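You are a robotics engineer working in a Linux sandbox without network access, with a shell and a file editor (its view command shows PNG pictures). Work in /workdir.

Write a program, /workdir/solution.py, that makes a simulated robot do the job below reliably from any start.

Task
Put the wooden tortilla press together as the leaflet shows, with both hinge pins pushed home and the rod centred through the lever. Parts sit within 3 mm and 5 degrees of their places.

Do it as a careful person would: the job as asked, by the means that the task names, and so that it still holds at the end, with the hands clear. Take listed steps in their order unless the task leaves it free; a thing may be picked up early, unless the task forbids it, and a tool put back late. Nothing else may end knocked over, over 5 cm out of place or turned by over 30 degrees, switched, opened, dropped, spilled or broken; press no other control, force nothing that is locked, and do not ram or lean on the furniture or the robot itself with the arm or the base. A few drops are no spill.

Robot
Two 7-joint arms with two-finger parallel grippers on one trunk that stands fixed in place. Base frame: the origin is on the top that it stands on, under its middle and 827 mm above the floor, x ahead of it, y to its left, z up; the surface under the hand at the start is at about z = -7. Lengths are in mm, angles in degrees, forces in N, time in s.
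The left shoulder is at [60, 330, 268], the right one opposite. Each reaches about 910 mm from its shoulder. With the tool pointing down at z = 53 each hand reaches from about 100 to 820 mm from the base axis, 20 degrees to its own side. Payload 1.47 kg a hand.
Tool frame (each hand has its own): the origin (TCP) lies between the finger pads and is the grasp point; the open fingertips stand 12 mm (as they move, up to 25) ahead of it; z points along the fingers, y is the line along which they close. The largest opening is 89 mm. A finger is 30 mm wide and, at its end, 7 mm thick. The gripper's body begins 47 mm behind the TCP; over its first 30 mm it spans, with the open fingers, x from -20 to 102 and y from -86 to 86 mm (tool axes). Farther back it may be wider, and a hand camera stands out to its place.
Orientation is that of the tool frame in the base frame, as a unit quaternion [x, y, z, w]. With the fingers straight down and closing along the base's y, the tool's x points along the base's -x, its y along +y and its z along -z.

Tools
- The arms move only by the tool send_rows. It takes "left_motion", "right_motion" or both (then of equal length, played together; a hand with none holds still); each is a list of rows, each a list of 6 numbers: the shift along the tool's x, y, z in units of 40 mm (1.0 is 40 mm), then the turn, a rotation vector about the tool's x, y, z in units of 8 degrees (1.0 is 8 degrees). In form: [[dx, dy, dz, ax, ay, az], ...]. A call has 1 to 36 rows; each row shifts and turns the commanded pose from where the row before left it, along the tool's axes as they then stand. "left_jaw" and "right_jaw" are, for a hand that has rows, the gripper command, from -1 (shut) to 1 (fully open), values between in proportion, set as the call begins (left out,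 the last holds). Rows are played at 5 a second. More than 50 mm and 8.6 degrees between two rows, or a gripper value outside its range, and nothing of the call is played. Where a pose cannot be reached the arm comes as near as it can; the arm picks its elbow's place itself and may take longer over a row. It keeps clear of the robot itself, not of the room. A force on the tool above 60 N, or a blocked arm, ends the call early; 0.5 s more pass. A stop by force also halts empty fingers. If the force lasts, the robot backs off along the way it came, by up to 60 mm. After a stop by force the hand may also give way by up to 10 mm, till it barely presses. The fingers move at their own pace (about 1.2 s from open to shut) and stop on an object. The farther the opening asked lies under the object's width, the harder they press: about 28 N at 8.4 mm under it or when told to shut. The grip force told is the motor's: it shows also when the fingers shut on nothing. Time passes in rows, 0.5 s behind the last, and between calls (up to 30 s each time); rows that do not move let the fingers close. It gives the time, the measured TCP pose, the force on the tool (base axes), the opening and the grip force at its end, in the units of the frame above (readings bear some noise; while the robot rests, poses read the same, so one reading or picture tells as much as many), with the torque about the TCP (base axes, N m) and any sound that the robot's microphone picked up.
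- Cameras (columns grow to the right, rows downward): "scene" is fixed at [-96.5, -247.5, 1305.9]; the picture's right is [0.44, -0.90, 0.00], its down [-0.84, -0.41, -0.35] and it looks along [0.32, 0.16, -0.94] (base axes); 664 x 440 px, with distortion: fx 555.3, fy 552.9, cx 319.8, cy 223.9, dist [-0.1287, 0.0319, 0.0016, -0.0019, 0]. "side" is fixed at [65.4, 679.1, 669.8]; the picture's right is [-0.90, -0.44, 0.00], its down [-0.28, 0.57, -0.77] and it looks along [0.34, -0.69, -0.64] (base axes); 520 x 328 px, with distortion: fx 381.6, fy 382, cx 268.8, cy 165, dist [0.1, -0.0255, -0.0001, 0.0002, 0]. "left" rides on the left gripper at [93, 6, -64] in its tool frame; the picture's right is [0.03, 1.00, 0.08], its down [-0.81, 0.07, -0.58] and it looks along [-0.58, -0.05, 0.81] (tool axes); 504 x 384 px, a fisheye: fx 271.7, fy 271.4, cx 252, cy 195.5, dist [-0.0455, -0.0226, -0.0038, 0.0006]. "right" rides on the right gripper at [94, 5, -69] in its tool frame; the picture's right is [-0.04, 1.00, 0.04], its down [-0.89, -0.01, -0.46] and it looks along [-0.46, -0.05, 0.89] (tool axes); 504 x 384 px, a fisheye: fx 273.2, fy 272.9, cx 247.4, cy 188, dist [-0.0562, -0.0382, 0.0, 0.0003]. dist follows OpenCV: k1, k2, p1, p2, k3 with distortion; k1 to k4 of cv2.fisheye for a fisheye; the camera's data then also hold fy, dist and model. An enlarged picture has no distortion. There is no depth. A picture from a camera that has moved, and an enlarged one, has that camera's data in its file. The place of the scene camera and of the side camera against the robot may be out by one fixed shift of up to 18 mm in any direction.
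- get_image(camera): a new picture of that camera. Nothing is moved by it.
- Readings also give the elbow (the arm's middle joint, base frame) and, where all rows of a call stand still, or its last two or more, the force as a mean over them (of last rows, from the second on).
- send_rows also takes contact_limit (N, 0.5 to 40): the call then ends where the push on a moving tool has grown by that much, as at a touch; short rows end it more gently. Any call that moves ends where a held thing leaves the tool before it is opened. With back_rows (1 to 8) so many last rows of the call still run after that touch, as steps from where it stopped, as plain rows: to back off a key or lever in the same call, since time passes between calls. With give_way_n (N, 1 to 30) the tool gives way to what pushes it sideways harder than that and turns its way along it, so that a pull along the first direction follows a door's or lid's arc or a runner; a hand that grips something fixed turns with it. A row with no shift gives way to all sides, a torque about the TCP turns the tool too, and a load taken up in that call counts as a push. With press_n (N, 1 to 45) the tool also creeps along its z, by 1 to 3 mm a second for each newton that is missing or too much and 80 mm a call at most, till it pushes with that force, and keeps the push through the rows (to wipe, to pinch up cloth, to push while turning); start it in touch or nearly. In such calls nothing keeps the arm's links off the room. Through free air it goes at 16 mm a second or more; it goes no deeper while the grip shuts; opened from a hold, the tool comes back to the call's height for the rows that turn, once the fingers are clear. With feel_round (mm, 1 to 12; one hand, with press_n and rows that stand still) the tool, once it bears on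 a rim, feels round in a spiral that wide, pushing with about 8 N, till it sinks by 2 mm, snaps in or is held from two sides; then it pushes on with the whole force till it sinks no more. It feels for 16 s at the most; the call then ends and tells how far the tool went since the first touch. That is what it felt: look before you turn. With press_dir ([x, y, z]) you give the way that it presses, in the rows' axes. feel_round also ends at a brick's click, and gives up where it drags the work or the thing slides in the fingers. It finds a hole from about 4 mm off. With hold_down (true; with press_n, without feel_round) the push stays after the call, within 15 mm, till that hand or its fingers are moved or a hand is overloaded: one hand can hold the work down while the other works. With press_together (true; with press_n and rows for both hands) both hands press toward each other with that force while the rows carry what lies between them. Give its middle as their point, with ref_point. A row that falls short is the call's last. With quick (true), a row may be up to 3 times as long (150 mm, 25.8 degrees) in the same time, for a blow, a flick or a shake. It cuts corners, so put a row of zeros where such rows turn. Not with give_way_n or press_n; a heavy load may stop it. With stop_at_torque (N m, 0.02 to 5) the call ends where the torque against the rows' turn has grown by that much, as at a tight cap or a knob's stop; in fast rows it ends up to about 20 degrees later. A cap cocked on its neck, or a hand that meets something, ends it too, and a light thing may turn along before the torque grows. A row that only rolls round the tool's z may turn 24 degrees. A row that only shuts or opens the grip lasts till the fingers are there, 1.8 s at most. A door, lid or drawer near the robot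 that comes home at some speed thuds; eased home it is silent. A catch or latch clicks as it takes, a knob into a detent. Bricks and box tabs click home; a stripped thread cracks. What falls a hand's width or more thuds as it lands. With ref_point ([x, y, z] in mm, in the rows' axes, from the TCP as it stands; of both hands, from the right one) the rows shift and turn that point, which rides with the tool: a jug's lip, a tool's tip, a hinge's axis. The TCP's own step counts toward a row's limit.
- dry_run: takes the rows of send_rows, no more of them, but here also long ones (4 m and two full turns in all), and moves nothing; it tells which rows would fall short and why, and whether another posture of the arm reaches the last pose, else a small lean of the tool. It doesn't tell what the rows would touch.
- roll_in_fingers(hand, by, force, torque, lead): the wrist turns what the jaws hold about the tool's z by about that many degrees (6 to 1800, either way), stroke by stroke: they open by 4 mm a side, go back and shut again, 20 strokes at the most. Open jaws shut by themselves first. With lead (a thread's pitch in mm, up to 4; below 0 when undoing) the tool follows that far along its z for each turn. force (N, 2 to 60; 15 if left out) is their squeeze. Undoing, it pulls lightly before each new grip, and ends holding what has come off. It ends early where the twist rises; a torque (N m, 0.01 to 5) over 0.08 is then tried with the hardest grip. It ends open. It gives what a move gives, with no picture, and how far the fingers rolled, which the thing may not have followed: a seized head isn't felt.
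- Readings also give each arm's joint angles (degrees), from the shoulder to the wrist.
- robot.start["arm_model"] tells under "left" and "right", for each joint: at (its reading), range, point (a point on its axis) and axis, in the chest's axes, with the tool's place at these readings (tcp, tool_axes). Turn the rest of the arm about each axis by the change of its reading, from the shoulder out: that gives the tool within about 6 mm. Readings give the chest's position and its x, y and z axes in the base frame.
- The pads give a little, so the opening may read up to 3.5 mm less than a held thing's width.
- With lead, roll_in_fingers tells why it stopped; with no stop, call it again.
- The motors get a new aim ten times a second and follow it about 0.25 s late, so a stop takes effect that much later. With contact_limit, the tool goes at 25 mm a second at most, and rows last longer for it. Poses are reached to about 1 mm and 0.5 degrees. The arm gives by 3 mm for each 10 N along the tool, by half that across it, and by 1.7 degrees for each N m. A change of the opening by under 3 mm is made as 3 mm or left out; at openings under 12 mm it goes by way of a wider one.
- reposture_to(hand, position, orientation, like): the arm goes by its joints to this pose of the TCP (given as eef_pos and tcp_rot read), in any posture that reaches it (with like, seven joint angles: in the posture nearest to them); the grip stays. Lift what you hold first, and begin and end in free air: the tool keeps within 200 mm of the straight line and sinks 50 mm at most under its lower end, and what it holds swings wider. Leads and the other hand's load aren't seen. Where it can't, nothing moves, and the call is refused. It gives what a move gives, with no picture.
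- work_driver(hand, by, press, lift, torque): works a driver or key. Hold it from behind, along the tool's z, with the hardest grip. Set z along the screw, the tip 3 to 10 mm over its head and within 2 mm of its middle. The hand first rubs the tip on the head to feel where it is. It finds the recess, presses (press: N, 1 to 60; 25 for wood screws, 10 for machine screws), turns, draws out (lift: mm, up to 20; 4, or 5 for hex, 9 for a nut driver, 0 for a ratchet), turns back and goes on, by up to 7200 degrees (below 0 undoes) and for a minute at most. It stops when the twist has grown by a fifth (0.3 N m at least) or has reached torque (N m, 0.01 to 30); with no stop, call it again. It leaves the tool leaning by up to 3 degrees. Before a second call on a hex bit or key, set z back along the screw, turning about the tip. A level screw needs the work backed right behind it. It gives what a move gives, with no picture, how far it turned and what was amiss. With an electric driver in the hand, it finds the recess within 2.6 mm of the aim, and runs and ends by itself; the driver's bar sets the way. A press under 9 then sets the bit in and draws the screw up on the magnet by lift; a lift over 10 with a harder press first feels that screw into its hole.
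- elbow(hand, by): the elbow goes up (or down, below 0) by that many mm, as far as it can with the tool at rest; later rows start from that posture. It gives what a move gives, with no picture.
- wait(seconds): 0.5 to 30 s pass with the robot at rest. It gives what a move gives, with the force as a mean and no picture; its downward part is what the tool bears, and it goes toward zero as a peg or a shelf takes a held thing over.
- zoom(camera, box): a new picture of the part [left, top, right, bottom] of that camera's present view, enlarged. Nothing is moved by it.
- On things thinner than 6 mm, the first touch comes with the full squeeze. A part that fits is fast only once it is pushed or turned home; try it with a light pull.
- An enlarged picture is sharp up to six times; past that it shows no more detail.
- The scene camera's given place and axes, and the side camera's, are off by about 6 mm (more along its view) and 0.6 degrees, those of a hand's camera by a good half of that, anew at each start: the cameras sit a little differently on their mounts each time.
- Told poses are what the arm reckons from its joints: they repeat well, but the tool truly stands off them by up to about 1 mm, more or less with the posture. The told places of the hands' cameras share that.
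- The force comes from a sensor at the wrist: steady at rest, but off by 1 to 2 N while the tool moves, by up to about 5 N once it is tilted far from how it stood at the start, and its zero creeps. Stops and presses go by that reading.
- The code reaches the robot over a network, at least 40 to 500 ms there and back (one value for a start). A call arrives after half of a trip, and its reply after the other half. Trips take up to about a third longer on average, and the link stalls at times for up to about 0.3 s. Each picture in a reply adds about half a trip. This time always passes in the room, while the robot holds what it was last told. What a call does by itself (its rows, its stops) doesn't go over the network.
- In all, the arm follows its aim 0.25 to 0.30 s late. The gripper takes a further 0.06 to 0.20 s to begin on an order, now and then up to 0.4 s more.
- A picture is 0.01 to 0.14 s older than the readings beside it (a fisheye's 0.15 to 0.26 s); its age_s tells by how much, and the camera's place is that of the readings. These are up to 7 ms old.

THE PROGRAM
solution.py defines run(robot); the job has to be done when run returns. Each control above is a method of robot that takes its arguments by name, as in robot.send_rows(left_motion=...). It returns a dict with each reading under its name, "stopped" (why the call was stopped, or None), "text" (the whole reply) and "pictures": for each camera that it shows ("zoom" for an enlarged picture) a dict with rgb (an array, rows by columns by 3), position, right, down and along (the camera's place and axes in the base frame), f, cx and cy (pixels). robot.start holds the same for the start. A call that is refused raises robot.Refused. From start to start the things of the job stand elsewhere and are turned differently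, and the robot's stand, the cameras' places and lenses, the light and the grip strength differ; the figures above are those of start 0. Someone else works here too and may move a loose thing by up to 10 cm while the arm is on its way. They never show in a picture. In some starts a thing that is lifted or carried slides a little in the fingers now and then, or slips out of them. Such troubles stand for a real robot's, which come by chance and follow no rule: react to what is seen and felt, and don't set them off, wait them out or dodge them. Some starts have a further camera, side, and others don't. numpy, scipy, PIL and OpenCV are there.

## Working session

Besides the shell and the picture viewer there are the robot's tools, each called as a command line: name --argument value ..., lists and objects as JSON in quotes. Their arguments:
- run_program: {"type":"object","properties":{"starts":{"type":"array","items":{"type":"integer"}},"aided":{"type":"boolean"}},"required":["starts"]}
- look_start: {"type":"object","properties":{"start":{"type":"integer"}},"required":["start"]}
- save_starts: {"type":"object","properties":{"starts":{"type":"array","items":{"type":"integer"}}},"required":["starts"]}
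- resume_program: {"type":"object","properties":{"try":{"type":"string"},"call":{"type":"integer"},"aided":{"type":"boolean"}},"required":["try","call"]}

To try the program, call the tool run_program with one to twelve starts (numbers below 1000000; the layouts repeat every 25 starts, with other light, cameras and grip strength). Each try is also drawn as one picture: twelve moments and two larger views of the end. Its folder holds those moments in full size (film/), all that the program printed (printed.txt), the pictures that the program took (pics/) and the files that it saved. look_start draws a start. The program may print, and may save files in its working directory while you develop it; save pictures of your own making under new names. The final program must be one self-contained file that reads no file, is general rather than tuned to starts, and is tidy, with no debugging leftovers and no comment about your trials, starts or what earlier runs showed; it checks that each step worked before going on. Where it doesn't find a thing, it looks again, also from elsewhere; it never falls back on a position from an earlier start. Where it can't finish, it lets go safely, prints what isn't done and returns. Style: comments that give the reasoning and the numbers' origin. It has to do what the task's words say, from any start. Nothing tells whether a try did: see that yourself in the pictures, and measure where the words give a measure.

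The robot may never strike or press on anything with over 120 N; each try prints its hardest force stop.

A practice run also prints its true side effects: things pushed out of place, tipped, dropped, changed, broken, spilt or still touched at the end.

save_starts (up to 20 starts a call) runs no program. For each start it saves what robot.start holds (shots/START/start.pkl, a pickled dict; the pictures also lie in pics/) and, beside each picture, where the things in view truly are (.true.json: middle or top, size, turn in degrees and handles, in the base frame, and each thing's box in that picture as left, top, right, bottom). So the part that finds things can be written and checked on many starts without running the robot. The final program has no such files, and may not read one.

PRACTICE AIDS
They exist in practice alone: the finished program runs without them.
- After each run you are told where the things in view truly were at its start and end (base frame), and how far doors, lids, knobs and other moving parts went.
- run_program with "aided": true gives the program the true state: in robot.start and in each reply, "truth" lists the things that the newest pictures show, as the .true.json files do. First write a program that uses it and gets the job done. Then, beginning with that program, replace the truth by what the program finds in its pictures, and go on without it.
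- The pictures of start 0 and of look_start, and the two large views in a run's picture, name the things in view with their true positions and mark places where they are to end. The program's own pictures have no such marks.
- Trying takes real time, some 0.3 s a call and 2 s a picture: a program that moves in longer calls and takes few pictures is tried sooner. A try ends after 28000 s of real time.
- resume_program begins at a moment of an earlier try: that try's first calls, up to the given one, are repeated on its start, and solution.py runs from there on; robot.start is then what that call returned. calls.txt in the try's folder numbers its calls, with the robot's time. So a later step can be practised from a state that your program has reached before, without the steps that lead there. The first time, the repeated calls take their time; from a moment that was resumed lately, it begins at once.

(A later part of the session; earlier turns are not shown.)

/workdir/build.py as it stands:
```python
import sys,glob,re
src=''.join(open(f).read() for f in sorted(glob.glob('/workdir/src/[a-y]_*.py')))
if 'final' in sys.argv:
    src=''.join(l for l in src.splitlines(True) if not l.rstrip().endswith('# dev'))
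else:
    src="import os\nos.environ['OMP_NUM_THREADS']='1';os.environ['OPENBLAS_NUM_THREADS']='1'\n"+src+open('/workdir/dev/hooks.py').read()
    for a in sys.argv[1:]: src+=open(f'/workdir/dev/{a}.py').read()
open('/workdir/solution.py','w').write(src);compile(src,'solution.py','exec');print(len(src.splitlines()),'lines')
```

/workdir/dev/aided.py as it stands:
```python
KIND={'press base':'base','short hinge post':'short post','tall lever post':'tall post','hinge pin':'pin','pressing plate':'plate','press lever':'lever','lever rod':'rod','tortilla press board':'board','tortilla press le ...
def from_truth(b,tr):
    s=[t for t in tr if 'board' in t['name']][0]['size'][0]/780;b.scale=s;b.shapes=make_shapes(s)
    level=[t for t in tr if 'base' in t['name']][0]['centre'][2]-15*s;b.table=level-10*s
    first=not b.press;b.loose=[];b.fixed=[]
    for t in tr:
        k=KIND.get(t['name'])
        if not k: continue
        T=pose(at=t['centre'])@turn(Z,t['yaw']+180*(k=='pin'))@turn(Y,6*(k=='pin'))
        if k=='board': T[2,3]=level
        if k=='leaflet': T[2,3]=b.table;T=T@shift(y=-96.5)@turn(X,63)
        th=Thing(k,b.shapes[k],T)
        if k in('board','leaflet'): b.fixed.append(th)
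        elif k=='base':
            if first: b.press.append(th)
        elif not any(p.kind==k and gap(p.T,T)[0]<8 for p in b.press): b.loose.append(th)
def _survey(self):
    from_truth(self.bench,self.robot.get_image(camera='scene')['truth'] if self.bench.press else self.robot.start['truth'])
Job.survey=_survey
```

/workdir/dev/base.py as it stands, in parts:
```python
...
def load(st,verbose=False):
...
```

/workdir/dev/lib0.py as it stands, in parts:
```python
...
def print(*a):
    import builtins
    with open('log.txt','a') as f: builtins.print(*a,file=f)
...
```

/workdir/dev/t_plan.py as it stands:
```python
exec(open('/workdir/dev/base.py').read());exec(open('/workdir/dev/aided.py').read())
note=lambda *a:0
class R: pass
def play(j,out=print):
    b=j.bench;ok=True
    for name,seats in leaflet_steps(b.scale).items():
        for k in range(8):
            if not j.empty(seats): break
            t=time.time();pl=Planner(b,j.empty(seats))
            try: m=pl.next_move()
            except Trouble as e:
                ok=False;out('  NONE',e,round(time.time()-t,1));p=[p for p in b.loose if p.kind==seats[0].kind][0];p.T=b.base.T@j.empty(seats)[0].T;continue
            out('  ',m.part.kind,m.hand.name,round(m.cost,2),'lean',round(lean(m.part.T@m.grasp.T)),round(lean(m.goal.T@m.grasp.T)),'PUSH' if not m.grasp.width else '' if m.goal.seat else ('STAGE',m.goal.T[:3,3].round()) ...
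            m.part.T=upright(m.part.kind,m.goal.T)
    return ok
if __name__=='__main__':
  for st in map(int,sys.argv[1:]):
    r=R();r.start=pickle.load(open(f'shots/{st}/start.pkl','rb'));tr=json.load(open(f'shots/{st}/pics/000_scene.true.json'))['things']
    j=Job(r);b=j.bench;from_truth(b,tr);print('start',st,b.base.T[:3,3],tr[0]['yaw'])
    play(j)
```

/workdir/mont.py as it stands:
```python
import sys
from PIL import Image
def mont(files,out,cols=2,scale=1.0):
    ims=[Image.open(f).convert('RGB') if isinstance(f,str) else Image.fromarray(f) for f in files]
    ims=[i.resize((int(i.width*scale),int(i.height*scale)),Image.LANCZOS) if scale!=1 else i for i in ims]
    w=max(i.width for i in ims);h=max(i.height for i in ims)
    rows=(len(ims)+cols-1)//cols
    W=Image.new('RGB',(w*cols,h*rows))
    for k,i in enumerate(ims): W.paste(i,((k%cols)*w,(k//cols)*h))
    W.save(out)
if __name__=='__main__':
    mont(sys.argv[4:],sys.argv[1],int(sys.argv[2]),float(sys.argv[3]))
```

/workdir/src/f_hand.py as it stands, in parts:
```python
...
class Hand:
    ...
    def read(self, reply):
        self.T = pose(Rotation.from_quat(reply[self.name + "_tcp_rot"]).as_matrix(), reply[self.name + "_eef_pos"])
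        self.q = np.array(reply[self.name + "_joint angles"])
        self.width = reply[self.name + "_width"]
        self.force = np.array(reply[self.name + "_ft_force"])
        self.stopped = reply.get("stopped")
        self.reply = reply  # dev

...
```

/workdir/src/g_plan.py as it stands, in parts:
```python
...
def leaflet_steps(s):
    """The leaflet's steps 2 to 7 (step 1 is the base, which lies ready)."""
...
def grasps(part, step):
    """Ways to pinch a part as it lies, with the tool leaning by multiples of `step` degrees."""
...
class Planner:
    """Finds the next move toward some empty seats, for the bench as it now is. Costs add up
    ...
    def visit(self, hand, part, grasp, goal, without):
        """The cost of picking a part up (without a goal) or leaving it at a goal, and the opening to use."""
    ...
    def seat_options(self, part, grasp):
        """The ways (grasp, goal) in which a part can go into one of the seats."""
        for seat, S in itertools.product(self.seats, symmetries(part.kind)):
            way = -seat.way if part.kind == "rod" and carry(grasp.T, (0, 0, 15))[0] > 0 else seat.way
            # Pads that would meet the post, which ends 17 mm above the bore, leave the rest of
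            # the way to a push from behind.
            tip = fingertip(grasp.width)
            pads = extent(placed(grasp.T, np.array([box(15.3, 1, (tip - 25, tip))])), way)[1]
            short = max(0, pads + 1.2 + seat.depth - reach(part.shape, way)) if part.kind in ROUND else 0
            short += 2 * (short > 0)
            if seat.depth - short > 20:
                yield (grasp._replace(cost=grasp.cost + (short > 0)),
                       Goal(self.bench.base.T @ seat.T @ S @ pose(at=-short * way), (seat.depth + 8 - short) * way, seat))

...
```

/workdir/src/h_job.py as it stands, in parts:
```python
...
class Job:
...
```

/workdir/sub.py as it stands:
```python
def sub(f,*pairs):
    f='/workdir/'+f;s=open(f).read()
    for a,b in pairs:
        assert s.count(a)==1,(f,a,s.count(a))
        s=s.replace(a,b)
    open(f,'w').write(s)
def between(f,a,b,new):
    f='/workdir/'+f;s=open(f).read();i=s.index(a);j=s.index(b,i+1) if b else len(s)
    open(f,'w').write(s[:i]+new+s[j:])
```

```bash
cd /workdir && cat runs/022_start10/log.txt | cut -c1-200; tail -5 runs/022_start7/log.txt
```

```text
  15 TROUBLE Lost('no hand can bring a short post to its place')
  43 TROUBLE Lost('no hand can bring a short post to its place')
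  71 TROUBLE Lost('no hand can bring a short post to its place')
 101 TROUBLE Lost('no hand can bring a short post to its place')
 101 Traceback (most recent call last):
  File "solution.py", line 1652, in run
    try: _run(robot)
         ~~~~^^^^^^^
  File "solution.py", line 1628, in run
    Job(robot).work()
    ~~~~~~~~~~~~~~~^^
  File "solution.py", line 1621, in work
    self.mount(seats)
    ~~~~~~~~~~^^^^^^^
  File "solution.py", line 1609, in mount
    if with_load else planner.next_move())
                      ~~~~~~~~~~~~~~~~~^^
  File "solution.py", line 1264, in next_move
    raise Lost(f"no hand can bring a {parts[0].kind} to its place")
<run_path>.Lost: no hand can bring a short post to its place

                      ~~~~~~~~~~~~~~~~~^^
  File "solution.py", line 1264, in next_move
    raise Lost(f"no hand can bring a {parts[0].kind} to its place")
<run_path>.Lost: no hand can bring a short post to its place
```

```bash
cd /workdir && timeout 300 python dev/t_plan.py 10; cat dev/t_why.py dev/t_why2.py; cat runs/022_start10/calls.txt | cut -c1-200
```

```text
start 10 [340.   3.  23.] -96.0
  NONE no hand can bring a short post to its place 12.0
  NONE no hand can bring a short post to its place 3.6
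   plate right 1.95 lean 0 0  [ -0.  -0. -38.] 0.1 s
   pin right 2.48 lean 6 0  [56.  0.  0.] 10.8 s
   pin left 3.2 lean 16 0  [56.  0.  0.] 4.0 s
  NONE no hand can bring a tall post to its place 17.5
  NONE no hand can bring a tall post to its place 3.1
   lever left 1.29 lean 0 0  [ -0.  -0. -36.] 0.1 s
   rod left 4.68 lean 0 15  [-41.  -0.  -0.] 10.4 s
   rod left 2.06 lean 15 15 PUSH [-53.  -0.  -0.] 2.9 s
__name__='x';exec(open('/workdir/dev/t_plan.py').read())
for st in map(int,sys.argv[1:]):
    r=R();r.start=pickle.load(open(f'shots/{st}/start.pkl','rb'));tr=json.load(open(f'shots/{st}/pics/000_scene.true.json'))['things']
    j=Job(r);b=j.bench;from_truth(b,tr);S=list(leaflet_steps(b.scale).values())
    for seats in S[:2]:
        for seat in seats:
            [p for p in b.loose if p.kind==seat.kind][0].T=b.base.T@seat.T;j.empty(seats)
    print(st,[(p.kind,p.T[:2,3].round()) for p in b.loose])
    for seat in S[2]:
        pl=Planner(b,[seat]);print(' seat',(b.base.T@seat.T)[:3,3],(b.base.T@seat.T)[:3,0])
        for p in [p for p in b.loose if p.kind=='pin']:
          for h in b.hands:
            G=list(grasps(p));pk=[pl.visit(h,p,g,[p.T],[p])[0] for g in G]
            V=[(pl.visit(h,p,g,way_in(goal),[p]),goal) for g in G for goal in pl.seat_goals(p,g) if lean(goal.T@g.T)<50]
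            ok=[(v[0],next(pl.brace(h,goal,v[2]),[np.inf])[0]) for v,goal in V if v[2] is not None]
            print('   ',p.T[:2,3],h.name,len(G),'pick',min(pk),'n',len(V),'room',sum(v[1] is not None for v,_ in V),'posture',len(ok),'braced',sum(np.isfinite(o[1]) for o in ok),min([sum(o) for o in ok]+[99]),[len(v) for v in pl.braces.values()])
    print(' spots',[len(pl.spots(p,('board',),[b.base.T[:3,3]])) for p in b.loose])
__name__='x';exec(open('/workdir/dev/t_plan.py').read())
for st,kind,i in ((11,'pin',1),):
    r=R();r.start=pickle.load(open(f'shots/{st}/start.pkl','rb'));tr=json.load(open(f'shots/{st}/pics/000_scene.true.json'))['things']
    j=Job(r);b=j.bench;from_truth(b,tr);p=[p for p in b.loose if p.kind==kind][i];pl=Planner(b,[]);h=b.hands[0];ob=b.solids([p])
    print(carry(inv(b.fixed[0].T),p.T[:3,3])/b.scale,offset(b.fixed[0].T,p.T))
    for g in grasps(p,7.5):
        T=p.T@g.T
        if T[0,2]>-0.15 or clearance(h.solids(T,g.width+8),ob)<-1.5: continue
        rm=pl.room(h,[T],g.width,ob);path=[b.aloft(h,T),T];S=h.arm.solve(path)
        print(T[:3,2].round(1),T[:3,0].round(1),round(lean(T)),round(g.width),round(g.cost,1),'room',round(rm[0],1),round(clearance(h.solids(T,g.width+8),ob),1),'ik',len(S) and round(S[0][1],1),len(S) and round(max(between_arms(h.bulk(q),b.parked[h]) for q,_ in S)))
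1 1.3 s wait
2 2.5 s wait
3 15.9 s wait
4 17.1 s wait
5 17.4 s get_image
6 31.1 s wait
7 32.3 s wait
8 32.5 s get_image
9 46.0 s wait
10 47.2 s wait
11 47.5 s get_image
```

```bash
cd /workdir && cat > dev/t_why3.py <<'E'
__name__='x';exec(open('/workdir/dev/t_plan.py').read())
st=10
r=R();r.start=pickle.load(open(f'shots/{st}/start.pkl','rb'));tr=json.load(open(f'shots/{st}/pics/000_scene.true.json'))['things']
j=Job(r);b=j.bench;from_truth(b,tr);p=[p for p in b.loose if p.kind=='short post'][0];pl=Planner(b,list(leaflet_steps(b.scale).values())[0]);h=b.hands[1]
G=list(grasps(p,15));print(len(G))
for g in G[:12]:
    O=list(pl.seat_options(p,g))
    print(g.T[:3,3],g.width,g.cost,pl.visit(h,p,g,None,[p]),len(O),[pl.visit(h,p,g,o[1],[p]) for o in O])
E
python dev/t_why3.py
```

```text
36
[-11.99   0.    22.72] 33.738461538461536 0.38710307692307655 (inf, None) 0 []
[-9.79  0.   25.43] 33.738461538461536 0.4122122781065085 (inf, None) 0 []
[-6.92  0.   26.21] 33.738461538461536 0.3265455917159761 (inf, None) 0 []
[-3.58  0.   25.19] 33.738461538461536 0.1625972781065086 (inf, None) 0 []
[-0.    0.   25.66] 33.738461538461536 0.1685053254437867 (inf, np.float64(49.738461538461536)) 0 []
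[ 3.58  0.   25.19] 33.738461538461536 0.1625972781065086 (inf, np.float64(49.738461538461536)) 0 []
[ 6.92  0.   26.21] 33.738461538461536 0.3265455917159761 (inf, np.float64(49.738461538461536)) 0 []
[ 9.79  0.   25.43] 33.738461538461536 0.4122122781065085 (inf, np.float64(49.738461538461536)) 0 []
[11.99  0.   22.72] 33.738461538461536 0.38710307692307655 (inf, None) 0 []
[ -0.   -12.35  22.93] 23.815384615384616 0.03938987426035512 (inf, None) 0 []
[ -0.   -10.09  25.73] 23.815384615384616 0.05612934171597628 (np.float64(0.9817792448507141), np.float64(39.815384615384616)) 0 []
[-0.   -7.13 26.58] 23.815384615384616 0.0 (np.float64(1.0220442156283345), np.float64(39.815384615384616)) 0 []
```

```bash
cd /workdir && python - <<'E'
from sub import *
sub('src/g_plan.py',("            if seat.depth - short > 20:\n","            if not short or seat.depth - short > 20:\n"))
E
timeout 300 python dev/t_plan.py 10 && python build.py aided
```

```text
start 10 [340.   3.  23.] -96.0
   short post right 1.19 lean 0 0  [ -0.  -0. -26.] 0.5 s
   short post left 1.57 lean 15 15  [ -0.  -0. -26.] 0.3 s
   plate right 1.95 lean 0 0  [ -0.  -0. -38.] 0.1 s
   pin right 2.48 lean 6 0  [56.  0.  0.] 10.6 s
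   pin left 3.2 lean 16 0  [56.  0.  0.] 3.9 s
   tall post left 0.96 lean 0 0  [ -0.  -0. -26.] 0.5 s
   tall post right 1.73 lean 0 0  [ -0.  -0. -26.] 0.9 s
   lever left 1.29 lean 0 0  [ -0.  -0. -36.] 0.1 s
   rod left 4.68 lean 0 15  [-41.  -0.  -0.] 10.8 s
   rod left 2.06 lean 15 15 PUSH [-53.  -0.  -0.] 3.0 s
1673 lines
```

run_program --starts '[10,7,0,5]' --aided true

```text
start 10: the program crashed; ended at 330 s after 220 calls; force stops 0; side effects: none; picture: runs/023_start10/film.png
truly, at the start (base frame, mm): press base middle [340.0, 3.0, 23.0], turned -96.0 degrees; short hinge post middle [353.0, -299.0, 32.0], turned 140.0 degrees; tall lever post middle [201.0, -200.0, 54.0], turned -137.0 degrees; hinge pin middle [461.0, 334.0, 15.0], turned -149.0 degrees; short hinge post middle [501.0, -380.0, 32.0], turned -112.0 degrees; tall lever post middle [435.0, -338.0, 54.0], turned -35.0 degrees; hinge pin middle [509.0, -153.0, 15.0], turned -93.0 degrees; pressing plate middle [301.0, 225.0, 31.0], turned -6.0 degrees; press lever middle [352.0, -149.0, 19.0], turned 90.0 degrees; lever rod middle [233.0, -299.0, 22.0], turned 92.0 degrees; tortilla press board middle [349.0, -16.0, 11.0], turned -88.0 degrees; tortilla press leaflet middle [713.0, 22.0, 131.0], turned -85.0 degrees
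truly, at the end (base frame, mm): press base middle [341.0, 4.0, 23.0], turned -96.0 degrees; short hinge post middle [456.0, 61.0, 44.0], turned 84.0 degrees; tall lever post middle [201.0, -200.0, 54.0], turned -137.0 degrees; hinge pin middle [460.0, 335.0, 15.0], turned -150.0 degrees; short hinge post middle [443.0, -73.0, 44.0], turned -96.0 degrees; tall lever post middle [435.0, -338.0, 54.0], turned -35.0 degrees; hinge pin middle [444.0, -71.0, 51.0], turned -96.0 degrees; pressing plate middle [361.0, 3.0, 61.0], turned -96.0 degrees; press lever middle [352.0, -149.0, 19.0], turned 90.0 degrees; lever rod middle [233.0, -299.0, 22.0], turned 92.0 degrees; tortilla press leaflet middle [713.0, 22.0, 131.0], turned -85.0 degrees
crash, see log

start 7: the program crashed; ended at 1108 s after 655 calls; force stops 0; side effects: none; picture: runs/023_start7/film.png
truly, at the start (base frame, mm): press base middle [335.0, -31.0, 19.0], turned -95.0 degrees; short hinge post middle [492.0, -119.0, 28.0], turned 0.0 degrees; tall lever post middle [495.0, -45.0, 49.0], turned -171.0 degrees; hinge pin middle [441.0, 95.0, 11.0], turned 117.0 degrees; short hinge post middle [493.0, -197.0, 28.0], turned 174.0 degrees; tall lever post middle [390.0, -359.0, 49.0], turned -103.0 degrees; hinge pin middle [250.0, -250.0, 11.0], turned 106.0 degrees; pressing plate middle [290.0, 158.0, 27.0], turned -99.0 degrees; press lever middle [342.0, -182.0, 15.0], turned 78.0 degrees; lever rod middle [194.0, -298.0, 18.0], turned -95.0 degrees; tortilla press board middle [345.0, -32.0, 6.0], turned -95.0 degrees; tortilla press leaflet middle [702.0, -104.0, 126.0], turned -106.0 degrees
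truly, at the end (base frame, mm): press base middle [337.0, -30.0, 19.0], turned -95.0 degrees; short hinge post middle [451.0, 28.0, 40.0], turned -97.0 degrees; tall lever post middle [228.0, 2.0, 61.0], turned -95.0 degrees; hinge pin middle [450.0, 26.0, 47.0], turned 83.0 degrees; short hinge post middle [441.0, -107.0, 40.0], turned 87.0 degrees; tall lever post middle [225.0, -43.0, 61.0], turned -95.0 degrees; hinge pin middle [441.0, -104.0, 47.0], turned -94.0 degrees; pressing plate middle [355.0, -36.0, 56.0], turned -93.0 degrees; press lever middle [335.0, -34.0, 90.0], turned -97.0 degrees; lever rod middle [226.0, -25.0, 89.0], turned -95.0 degrees; tortilla press board middle [346.0, -32.0, 6.0], turned -95.0 degrees
crash, see log

start 0: the program crashed; ended at 408 s after 251 calls; force stops 0; side effects: none; picture: runs/023_start0/film.png
truly, at the start (base frame, mm): press base middle [342.0, 4.0, 18.0], turned -93.0 degrees; short hinge post middle [293.0, -333.0, 27.0], turned -133.0 degrees; tall lever post middle [190.0, -150.0, 49.0], turned -149.0 degrees; hinge pin middle [373.0, 351.0, 10.0], turned -23.0 degrees; short hinge post middle [511.0, -56.0, 27.0], turned 40.0 degrees; tall lever post middle [433.0, -362.0, 49.0], turned 95.0 degrees; hinge pin middle [425.0, -227.0, 10.0], turned -131.0 degrees; pressing plate middle [290.0, 215.0, 26.0], turned 83.0 degrees; press lever middle [340.0, -137.0, 14.0], turned 88.0 degrees; lever rod middle [211.0, -267.0, 17.0], turned 87.0 degrees; tortilla press board middle [352.0, 3.0, 6.0], turned -93.0 degrees; tortilla press leaflet middle [689.0, -62.0, 126.0], turned -98.0 degrees
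truly, at the end (base frame, mm): press base middle [344.0, 5.0, 18.0], turned -93.0 degrees; short hinge post middle [454.0, -78.0, 50.0], turned 76.0 degrees; tall lever post middle [190.0, -150.0, 49.0], turned -149.0 degrees; hinge pin middle [373.0, 351.0, 10.0], turned -23.0 degrees; short hinge post middle [455.0, 68.0, 39.0], turned 87.0 degrees; tall lever post middle [433.0, -361.0, 49.0], turned 95.0 degrees; hinge pin middle [449.0, -101.0, 33.0], turned -108.0 degrees; pressing plate middle [364.0, 5.0, 56.0], turned -92.0 degrees; press lever middle [340.0, -138.0, 14.0], turned 87.0 degrees; lever rod middle [212.0, -267.0, 17.0], turned 87.0 degrees; tortilla press board middle [353.0, 4.0, 6.0], turned -93.0 degrees; tortilla press leaflet middle [689.0, -62.0, 126.0], turned -98.0 degrees
truly, parts that move: mill setting screw turns from 0 (shut) to 180 (open) degrees: 40.7 at the start, 40.7 to 40.7 on the way, 40.7 at the end
crash, see log

start 5: the program crashed; ended at 504 s after 348 calls; force stops 0; side effects: none; picture: runs/023_start5/film.png
truly, at the start (base frame, mm): press base middle [372.0, 31.0, 20.0], turned -90.0 degrees; short hinge post middle [492.0, -347.0, 29.0], turned -146.0 degrees; tall lever post middle [525.0, -279.0, 51.0], turned 70.0 degrees; hinge pin middle [467.0, 364.0, 12.0], turned 177.0 degrees; short hinge post middle [231.0, -158.0, 29.0], turned -171.0 degrees; tall lever post middle [212.0, -300.0, 41.0], turned -162.0 degrees; hinge pin middle [371.0, -252.0, 12.0], turned 124.0 degrees; pressing plate middle [285.0, 282.0, 28.0], turned 8.0 degrees; press lever middle [405.0, -131.0, 16.0], turned 109.0 degrees; lever rod middle [257.0, -267.0, 19.0], turned -88.0 degrees;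 tortilla press board middle [375.0, 12.0, 8.0], turned -88.0 degrees; tortilla press leaflet middle [719.0, 67.0, 128.0], turned -81.0 degrees
truly, at the end (base frame, mm): press base middle [372.0, 30.0, 20.0], turned -90.0 degrees; short hinge post middle [480.0, 97.0, 41.0], turned -90.0 degrees; tall lever post middle [262.0, 53.0, 62.0], turned 90.0 degrees; hinge pin middle [480.0, 94.0, 47.0], turned 90.0 degrees; short hinge post middle [480.0, -37.0, 41.0], turned -90.0 degrees; tall lever post middle [212.0, -300.0, 41.0], turned -162.0 degrees; hinge pin middle [480.0, -34.0, 48.0], turned -90.0 degrees; pressing plate middle [391.0, 31.0, 57.0], turned -90.0 degrees; press lever middle [405.0, -131.0, 16.0], turned 109.0 degrees; lever rod middle [257.0, -267.0, 19.0], turned -88.0 degrees; tortilla press board middle [375.0, 11.0, 8.0], turned -88.0 degrees
crash, see log
```

```bash
cd /workdir; grep -E "MOVE|TROUBLE|SEEN|BRACE|Error|Trouble|Lost" runs/023_start7/log.txt | sed 's/  */ /g' | cut -c1-180
```

```text
 3 MOVE short post left 0.96 [ 493. -197. 54.08] -> [ 438.35 -107.78 39.84] True lean 0 0 [ 0. 0. 26.08] [ 0. 1. -0.] 39.815384615384616
 92 SEEN short post [0.25 0.11 0.76]
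 95 MOVE short post left 2.02 [ 492. -119. 54.08] -> [451.49 27.59 38.78] True lean 0 0 [-0. -0. 26.08] [-0. -1. -0.] 31.815384615384616
 187 SEEN short post [0.14 0.25 0.15]
 193 MOVE plate right 1.97 [269.91 161.18 56.15] -> [356.4 -32.2 55.78] True lean 0 0 [ -0. -20.34 29.15] [-1. 0. -0.] 43.78461538461539
 287 SEEN plate [0.12 0.94 0.15]
 302 MOVE pin left 3.5 [427.3 121.89 32.67] -> [450.16 24.13 47.08] True lean 6 0 [-32.28 0. 18.4 ] [ 1. -0. -0.] 33.86153846153846
 379 BRACE right [ 438.53 -114.88 86.8 ] 35
 485 SEEN pin [1.16 0.71 1.06]
 504 MOVE pin left 7.3 [ 241.68 -220.99 32.67] -> [400. -20. 64.48] False lean 6 6 [-32.28 0. 18.4 ] [ 1. -0. -0.] 33.86153846153846
 573 SEEN pin None
 583 MOVE pin right 4.19 [421.95 -19.54 87.85] -> [ 438.44 -112.67 46.96] True lean 21 15 [-25.21 0. 21.1 ] [-0.97 0. 0.26] 33.86153846153846
 654 BRACE left [450.55 29.03 89.44] 20
 752 SEEN pin [7.4 1.04 0.65]
 756 MOVE pin right 0.56 [ 434.9 -158.18 64.44] -> [ 439.1 -103.16 46.92] True lean 0 0 [-47.85 -0. 17.33] [-1. 0. -0.] 0
 769 BRACE left [450.96 27.7 88.83] 0
 866 SEEN pin [0.3 1.44 0.31]
 872 MOVE tall post right 0.8 [495. -45. 96.95] -> [227.46 2.95 62.54] True lean 0 0 [ 0. 0. 47.95] [ 0. 1. -0.] 35.84615384615385
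 950 SEEN tall post [0.38 0.4 0.17]
 953 MOVE tall post right 1.69 [ 393.61 -359.83 96.46] -> [222.98 -42.61 61.31] True lean 15 15 [ 0. 3.7 47.46] [ 0. 0.97 -0.26] 35.84615384615385
1042 SEEN tall post [0.05 0.51 0.24]
1048 MOVE lever left 1.82 [ 342. -182. 32.37] -> [333.73 -28.99 90.04] True lean 0 0 [ 0. 0. 17.37] [ 0. 1. -0.] 38.823076923076925
1137 SEEN lever [0.17 0.58 0.07]
1151 MOVE rod left 4.61 [ 197.16 -303.3 35.47] -> [221.13 -67.13 90.36] True lean 15 15 [ 5. 3.61 17.47] [ 1. -0. -0.] 23.93846153846154
1169 TROUBLE Lost('the rod is not where it was')
1179 MOVE rod left 4.25 [ 198.16 -303.3 35.47] -> [221.13 -67.13 90.36] True lean 15 15 [ 5. 3.61 17.47] [ 1. -0. -0.] 23.93846153846154
1238 BRACE right [387.13 32.61 82.75] 20
1338 SEEN rod [27.92 0.6 1.98]
1344 MOVE rod left 1.45 [ 215.71 -110.44 106.63] -> [224.48 -20.92 89.87] True lean 15 15 [61.94 -4.49 16.74] [ 1. -0. -0.] 0
1358 BRACE right [286.75 32.9 84.33] 35
1442 SEEN rod [11.23 1.71 3.3 ]
1448 MOVE rod left 1.44 [219.48 -93.81 104.41] -> [225.62 -20.57 88.53] True lean 15 15 [61.94 -4.49 16.74] [ 1. -0. -0.] 0
1463 BRACE right [287.19 33.54 85.07] 35
1517 SEEN rod [20.79 2.81 3.42]
1522 MOVE rod left 1.48 [ 219.43 -103.58 103.97] -> [225.51 -20.8 88.24] True lean 15 15 [61.94 -4.49 16.74] [ 1. -0. -0.] 0
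1536 BRACE right [287.31 33.52 85.65] 35
1591 SEEN rod [25.88 3.7 5.46]
1596 MOVE rod left 1.5 [ 220.53 -112.4 103.56] -> [223.89 -24.67 87.92] True lean 15 15 [61.94 -4.49 16.74] [ 1. -0. -0.] 0
1611 BRACE right [287.87 29.91 86.12] 35
1671 TROUBLE Lost('the base is not where it was')
1677 MOVE rod left 1.41 [ 220.51 -128.94 104.74] -> [225. -24.69 88. ] True lean 15 15 [61.94 -4.49 16.74] [ 1. -0. -0.] 0
1693 BRACE right [287.87 29.91 86.12] 35
1785 TROUBLE Lost('the base is not where it was')
1792 MOVE rod left 1.73 [234.79 37.47 105.74] -> [225.95 -24.7 89. ] True lean 15 15 [-61.94 4.49 16.74] [ 1. -0. -0.] 0
1809 BRACE right [378.7 -85.36 85.69] 20
1885 TROUBLE Lost('the base is not where it was')
 raise Lost("the base is not where it was")
<run_path>.Lost: the base is not where it was
```

View /workdir/runs/023_start7/film.png

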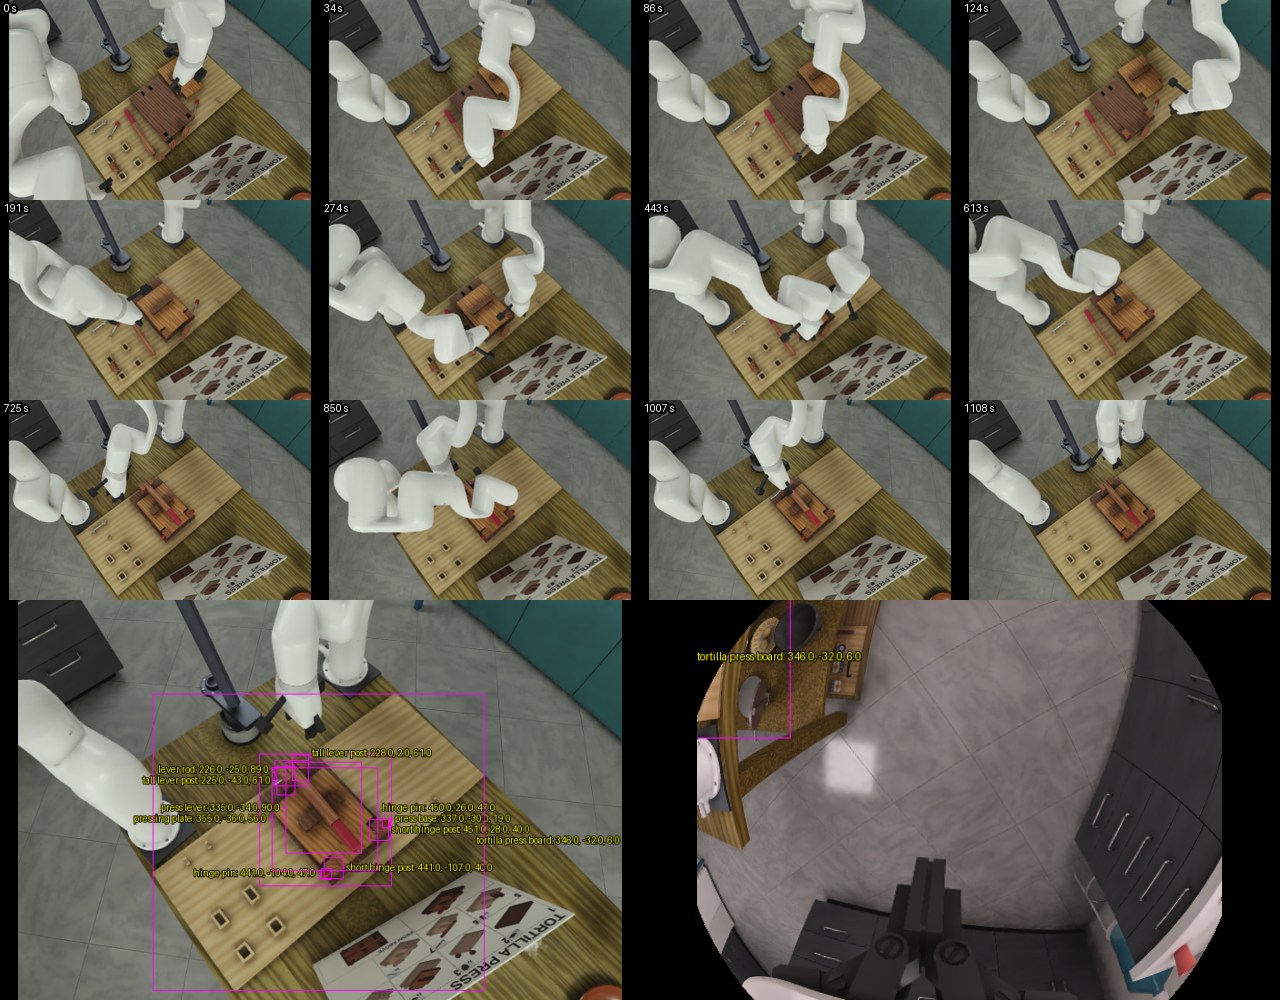

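```bash
cd /workdir && awk '$1>=1151 && $1<=1520' runs/023_start7/log.txt | grep -v swing | sed 's/  */ /g; s/\[ /[/g; s/-0\. /0 /g; s/0\. /0 /g' | cut -c1-170
```

```text
1151 MOVE rod left 4.61 [197.16 -303.3 35.47] -> [221.13 -67.13 90.36] True lean 15 15 [5. 3.61 17.47] [1. 0 -0.] 23.93846153846154
1169 refit rod 2 0.38 [-0.63 0.42 -0.33 0 -0.01 0.27]
1169 pic 70
1169 TROUBLE Lost('the rod is not where it was')
1179 MOVE rod left 4.25 [198.16 -303.3 35.47] -> [221.13 -67.13 90.36] True lean 15 15 [5. 3.61 17.47] [1. 0 -0.] 23.93846153846154
1193 refit rod 2 0.43 [-0.32 -0.59 -0.24 0 -0.01 0.35]
1194 pic 71
1198 glide l [0 -24.9 92.8 0 0 0 ] err [0.36 -0.45 -0.24 -0.13 -0.06 0.16] F [0 -0.1 0.9] w 23.9 None 746.2
1200 refit rod 3 0.42 [-0.32 0.09 -0.38 0 0.01 0.12]
1200 pic 72
1201 glide l [-0.3 -2. 7.1 0 0 -0.1] err [0.69 -0.3 -0.4 -0.12 0.08 0.3 ] F [0.1 0 0.4] w 23.9 None 749.0
1203 glide l [0 -5.4 20.2 0 0 0 ] err [0.29 -0.31 -0.24 -0.13 -0.08 0.28] F [0.1 0.5 0.1] w 23.9 None 750.7
1206 jaws 0 7.5 27.7 [-0.2 0.5 0.2] 752.3
1209 glide l [0 32.2 -120.1 0 0 0 ] err [0.12 -0.06 0.42 -0.04 0.06 -0.19] F [-0.1 0.5 -0.8] w 7.5 None 754.2
1221 refit press 2 0.65 [-0.72 -0.1 -0.66 0 0 0.03]
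1221 pic 73
1223 in hand rod 1 0.47 1.0 [-0.72 0.22 -0.61 -0.01 -0.21 -1.02]
1223 in hand rod 3 0.47 1.0 [-0.72 0.25 -0.61 -0.01 -0.21 -1.09]
1223 in hand rod 1 0.58 1.0 [-0.59 0.24 -0.12 -0.02 0.96 -1.32]
1223 pic 74
1229 jaws 0 0.0 20.8 [-0.4 0.3 1.3] 767.9
1238 BRACE right [387.13 32.61 82.75] 20
1240 glide r [-4.2 23.7 66.2 0 0 0 ] err [-0.31 -0.62 0.68 0.08 0.08 0.16] F [-2. 0.5 1.7] w 0.0 None 775.1
1251 press r 30 {'give_way_n': 2, 'hold_down': True} [1.2 3.3 8.1 1.1 -2.8 1.6] F [-2.9 2.9 30.1] None 778.8
1255 glide l [0.8 9.7 36.4 0 0 0 ] err [0.52 -0.17 0.04 0 0.26 0.22] F [-0.3 0.1 -0.3] w 7.5 None 779.9
1260 glide l [0.3 3.9 14.5 0 0 0 ] err [0.22 -0.19 -0.16 0 0.26 0.22] F [-0.5 0.2 -0.3] w 7.5 None 781.5
1266 in hand rod 1 0.48 1.001 [-0.01 0.01 -0.03 0 -0.01 0.02]
1266 in hand rod 3 0.47 1.001 [-0.02 0.01 -0.05 0 -0.03 0.05]
1266 in hand rod 1 0.47 1.001 [-0.02 0.02 -0.08 0 -0.04 0.07]
1266 pic 75
1270 refit press 3 0.59 [-0.11 0.21 0.19 0 0 0.05]
1270 pic 76
1276 glide l [-4. -0.2 0 0 0 -0.1] err [0.47 -0.24 -0.01 0 0.17 -0.15] F [-0.3 0 -0.4] w 7.5 None 785.3
1296 glide l [-37.1 0.8 0.6 0 0 0 ] err [1.84 -0.98 -0.88 0 0.17 -0.15] F [-0.1 0 -0.9] w 7.5 None 790.9
1300 glide l [-1.9 0 0 0 0 0 ] err [1.29 -1.09 -0.53 0 0.17 -0.15] F [-0.6 0.3 -0.8] w 7.5 None 791.8
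1304 glide l [1.3 0 0 0 0 0 ] err [1.48 -1.06 -0.33 -0.01 0.01 -0.13] F [-0.5 0.4 -0.5] w 7.5 None 792.8
1309 jaws 17.5 17.2 0.0 [-0.2 0.3 0 ] 794.1
1313 glide l [-1.1 -13.6 -50.7 0 0 0 ] err [0.53 -0.48 -0.46 0 0.17 -0.15] F [-0.5 0.2 -0.1] w 17.2 None 795.4
1321 press r 1 {'give_way_n': 2} [-5.5 -3.9 -0.6 0.6 -0.7 0.2] F [-1.8 0.7 1.5] None 798.2
1322 glide r [-0.7 -28.1 -71.6 0 0 0 ] err [-0.75 -0.41 0.14 0 0 0 ] F [-1.4 0.6 2. ] w 0.0 None 799.7
1337 refit press 2 0.51 [0.7 0.31 -0.63 0 0 -0.17]
1338 pic 77
1338 refit rod 2 0.55 [-18.73 -0.47 -0.59 0 0.03 1.69]
1338 pic 78
1338 SEEN rod [27.92 0.6 1.98]
1344 MOVE rod left 1.45 [215.71 -110.44 106.63] -> [224.48 -20.92 89.87] True lean 15 15 [61.94 -4.49 16.74] [1. 0 -0.] 0
1348 jaws 0 0.0 20.4 [-0.3 0.4 0.3] 818.4
1351 jaws 0 0.0 20.8 [0 0.2 1.7] 821.5
1358 BRACE right [286.75 32.9 84.33] 35
1360 glide r [-38.6 -6.8 56. 0 0 0 ] err [0.18 -0.14 0.88 -0.03 0.18 -0.15] F [-2.5 0.7 1.5] w 0.0 None 828.0
1371 press r 30 {'give_way_n': 2, 'hold_down': True} [-4.1 0.8 4.9 0.2 0.1 0 ] F [-3.6 0.5 29.5] None 831.7
1374 glide l [0 8.4 31.5 0 0 0 ] err [-0.64 -0.33 -0.09 0.03 -0.14 -0.1 ] F [-0.2 0.3 0.3] w 0.0 None 832.8
1378 glide l [0 5.2 19.3 0 0 0 ] err [1.89 -0.7 -3.72 0.12 0.26 -0.16] F [-0.5 -2.3 4.1] w 0.0 None 834.4
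1394 glide l [-34.9 0 0 0 0 0 ] err [4.47 -1.38 -7.58 0.21 0.68 -0.05] F [-2.5 -5.3 9.6] w 0.0 None 839.5
1397 glide l [-2. 0 0 0 0 0.] err [4.77 -1.18 -7.53 0.21 0.68 -0.05] F [-1.9 -5.7 9.5] w 0.0 None 840.4
1400 glide l [-2. 0 0 0 0 0.] err [4.97 -1.32 -8.01 0.21 0.68 -0.05] F [-2. -5.4 9.8] w 0.0 None 841.4
1403 glide l [-1. 0 0 0 0 0.] err [5.63 -1.48 -7.87 0.23 0.85 0.01] F [-2.5 -6. 10.8] w 0.0 None 842.3
1406 glide l [-0.7 0 0 0 0 0 ] err [5.29 -1.48 -8.07 0.3 0.77 0.02] F [-2. -6. 10.6] w 0.0 None 843.3
1410 glide l [5.3 0 0 0 0 0 ] err [2.49 -1.49 -7.24 0.2 0.36 -0.01] F [-2.4 -1.3 11.7] w 0.0 None 844.4
1412 glide l [6. 0 0 0 0 0.] err [0.79 -1.3 -6.15 0.2 0.01 -0.12] F [-2. 1.9 11.2] w 0.0 None 845.4
1418 glide l [0 -13.6 -50.8 0 0 0 ] err [-0.19 0.77 0.23 0.03 -0.14 -0.1 ] F [-0.5 0.1 0.2] w 0.0 None 847.5
1424 press r 1 {'give_way_n': 2} [2. -3.4 -0.5 0.3 0.2 0.5] F [-2.3 0.6 1.3] None 850.3
1426 glide r [41.7 6.4 -59.7 0 0 0 ] err [0.33 -0.22 -0.71 -0.11 -0.1 -0.04] F [-2.2 0.9 1.5] w 0.0 None 851.8
1432 jaws 60 60.1 0.0 [-0.4 0.2 0.1] 858.7
1442 refit press 2 0.49 [-0.8 0.63 0.64 0 0 0.2 ]
1442 pic 79
1442 refit rod 2 0.5 [10.82 1.41 -1.47 0 0.69 1.44]
1442 pic 80
1442 SEEN rod [11.23 1.71 3.3 ]
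1448 MOVE rod left 1.44 [219.48 -93.81 104.41] -> [225.62 -20.57 88.53] True lean 15 15 [61.94 -4.49 16.74] [1. 0 -0.] 0
1451 jaws 0 0.0 22.2 [0 0.4 0.1] 874.2
1456 jaws 0 0.0 21.1 [0.1 0 1.4] 878.4
1463 BRACE right [287.19 33.54 85.07] 35
1465 glide r [-38.3 -6.7 55.5 0 0 0 ] err [-0.16 -0.06 0.21 0.09 0.12 0.08] F [-2.4 0.5 1.3] w 0.0 None 886.4
1476 press r 30 {'give_way_n': 2, 'hold_down': True} [-4.7 -0.1 5.1 -0.2 -0.1 -0.1] F [-3.5 0 30.5] None 890.1
1480 glide l [0.4 9.1 33.9 0 0 0 ] err [-0.71 0.18 -0.22 -0.21 0.03 0.08] F [-0.4 0.1 0.4] w 0.0 None 891.3
1486 glide l [0.2 5.2 19.3 0 0 0 ] err [3.11 -1.55 -7.88 -0.05 0.51 0.02] F [-0.4 0.2 1.7] w 0.0 d): the force on the tool changed by as much 893.1
1492 glide l [-0.6 -12.2 -45.5 0 0 0 ] err [3.51 0.63 1.03 -0.05 0.51 0.02] F [-0.4 0.2 0 ] w 0.0 None 895.0
1499 press r 1 {'give_way_n': 2} [3.2 -3.4 0.4 0.6 0.5 0.6] F [-2.7 0.7 1.1] None 897.7
1501 glide r [41.8 6.6 -59.6 0 0 0 ] err [0.84 -0.28 0.32 0 -0.11 -0.01] F [-2.6 0.5 1.1] w 0.0 None 899.2
1508 jaws 60 60.3 0.2 [-0.4 0.1 0.1] 906.5
1517 refit press 2 0.47 [0.09 0.31 0.28 0 0 0.07]
1517 pic 81
1517 refit rod 2 0.51 [9.75 -0.04 -0.3 0 0.02 0.19]
1517 pic 82
1517 SEEN rod [20.79 2.81 3.42]
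```

```bash
cd /workdir && python mont.py v/a.jpg 1 1 runs/023_start7/f070_refit.jpg runs/023_start7/f078_refit.jpg runs/023_start7/f080_refit.jpg
```

```text
(no output)
```

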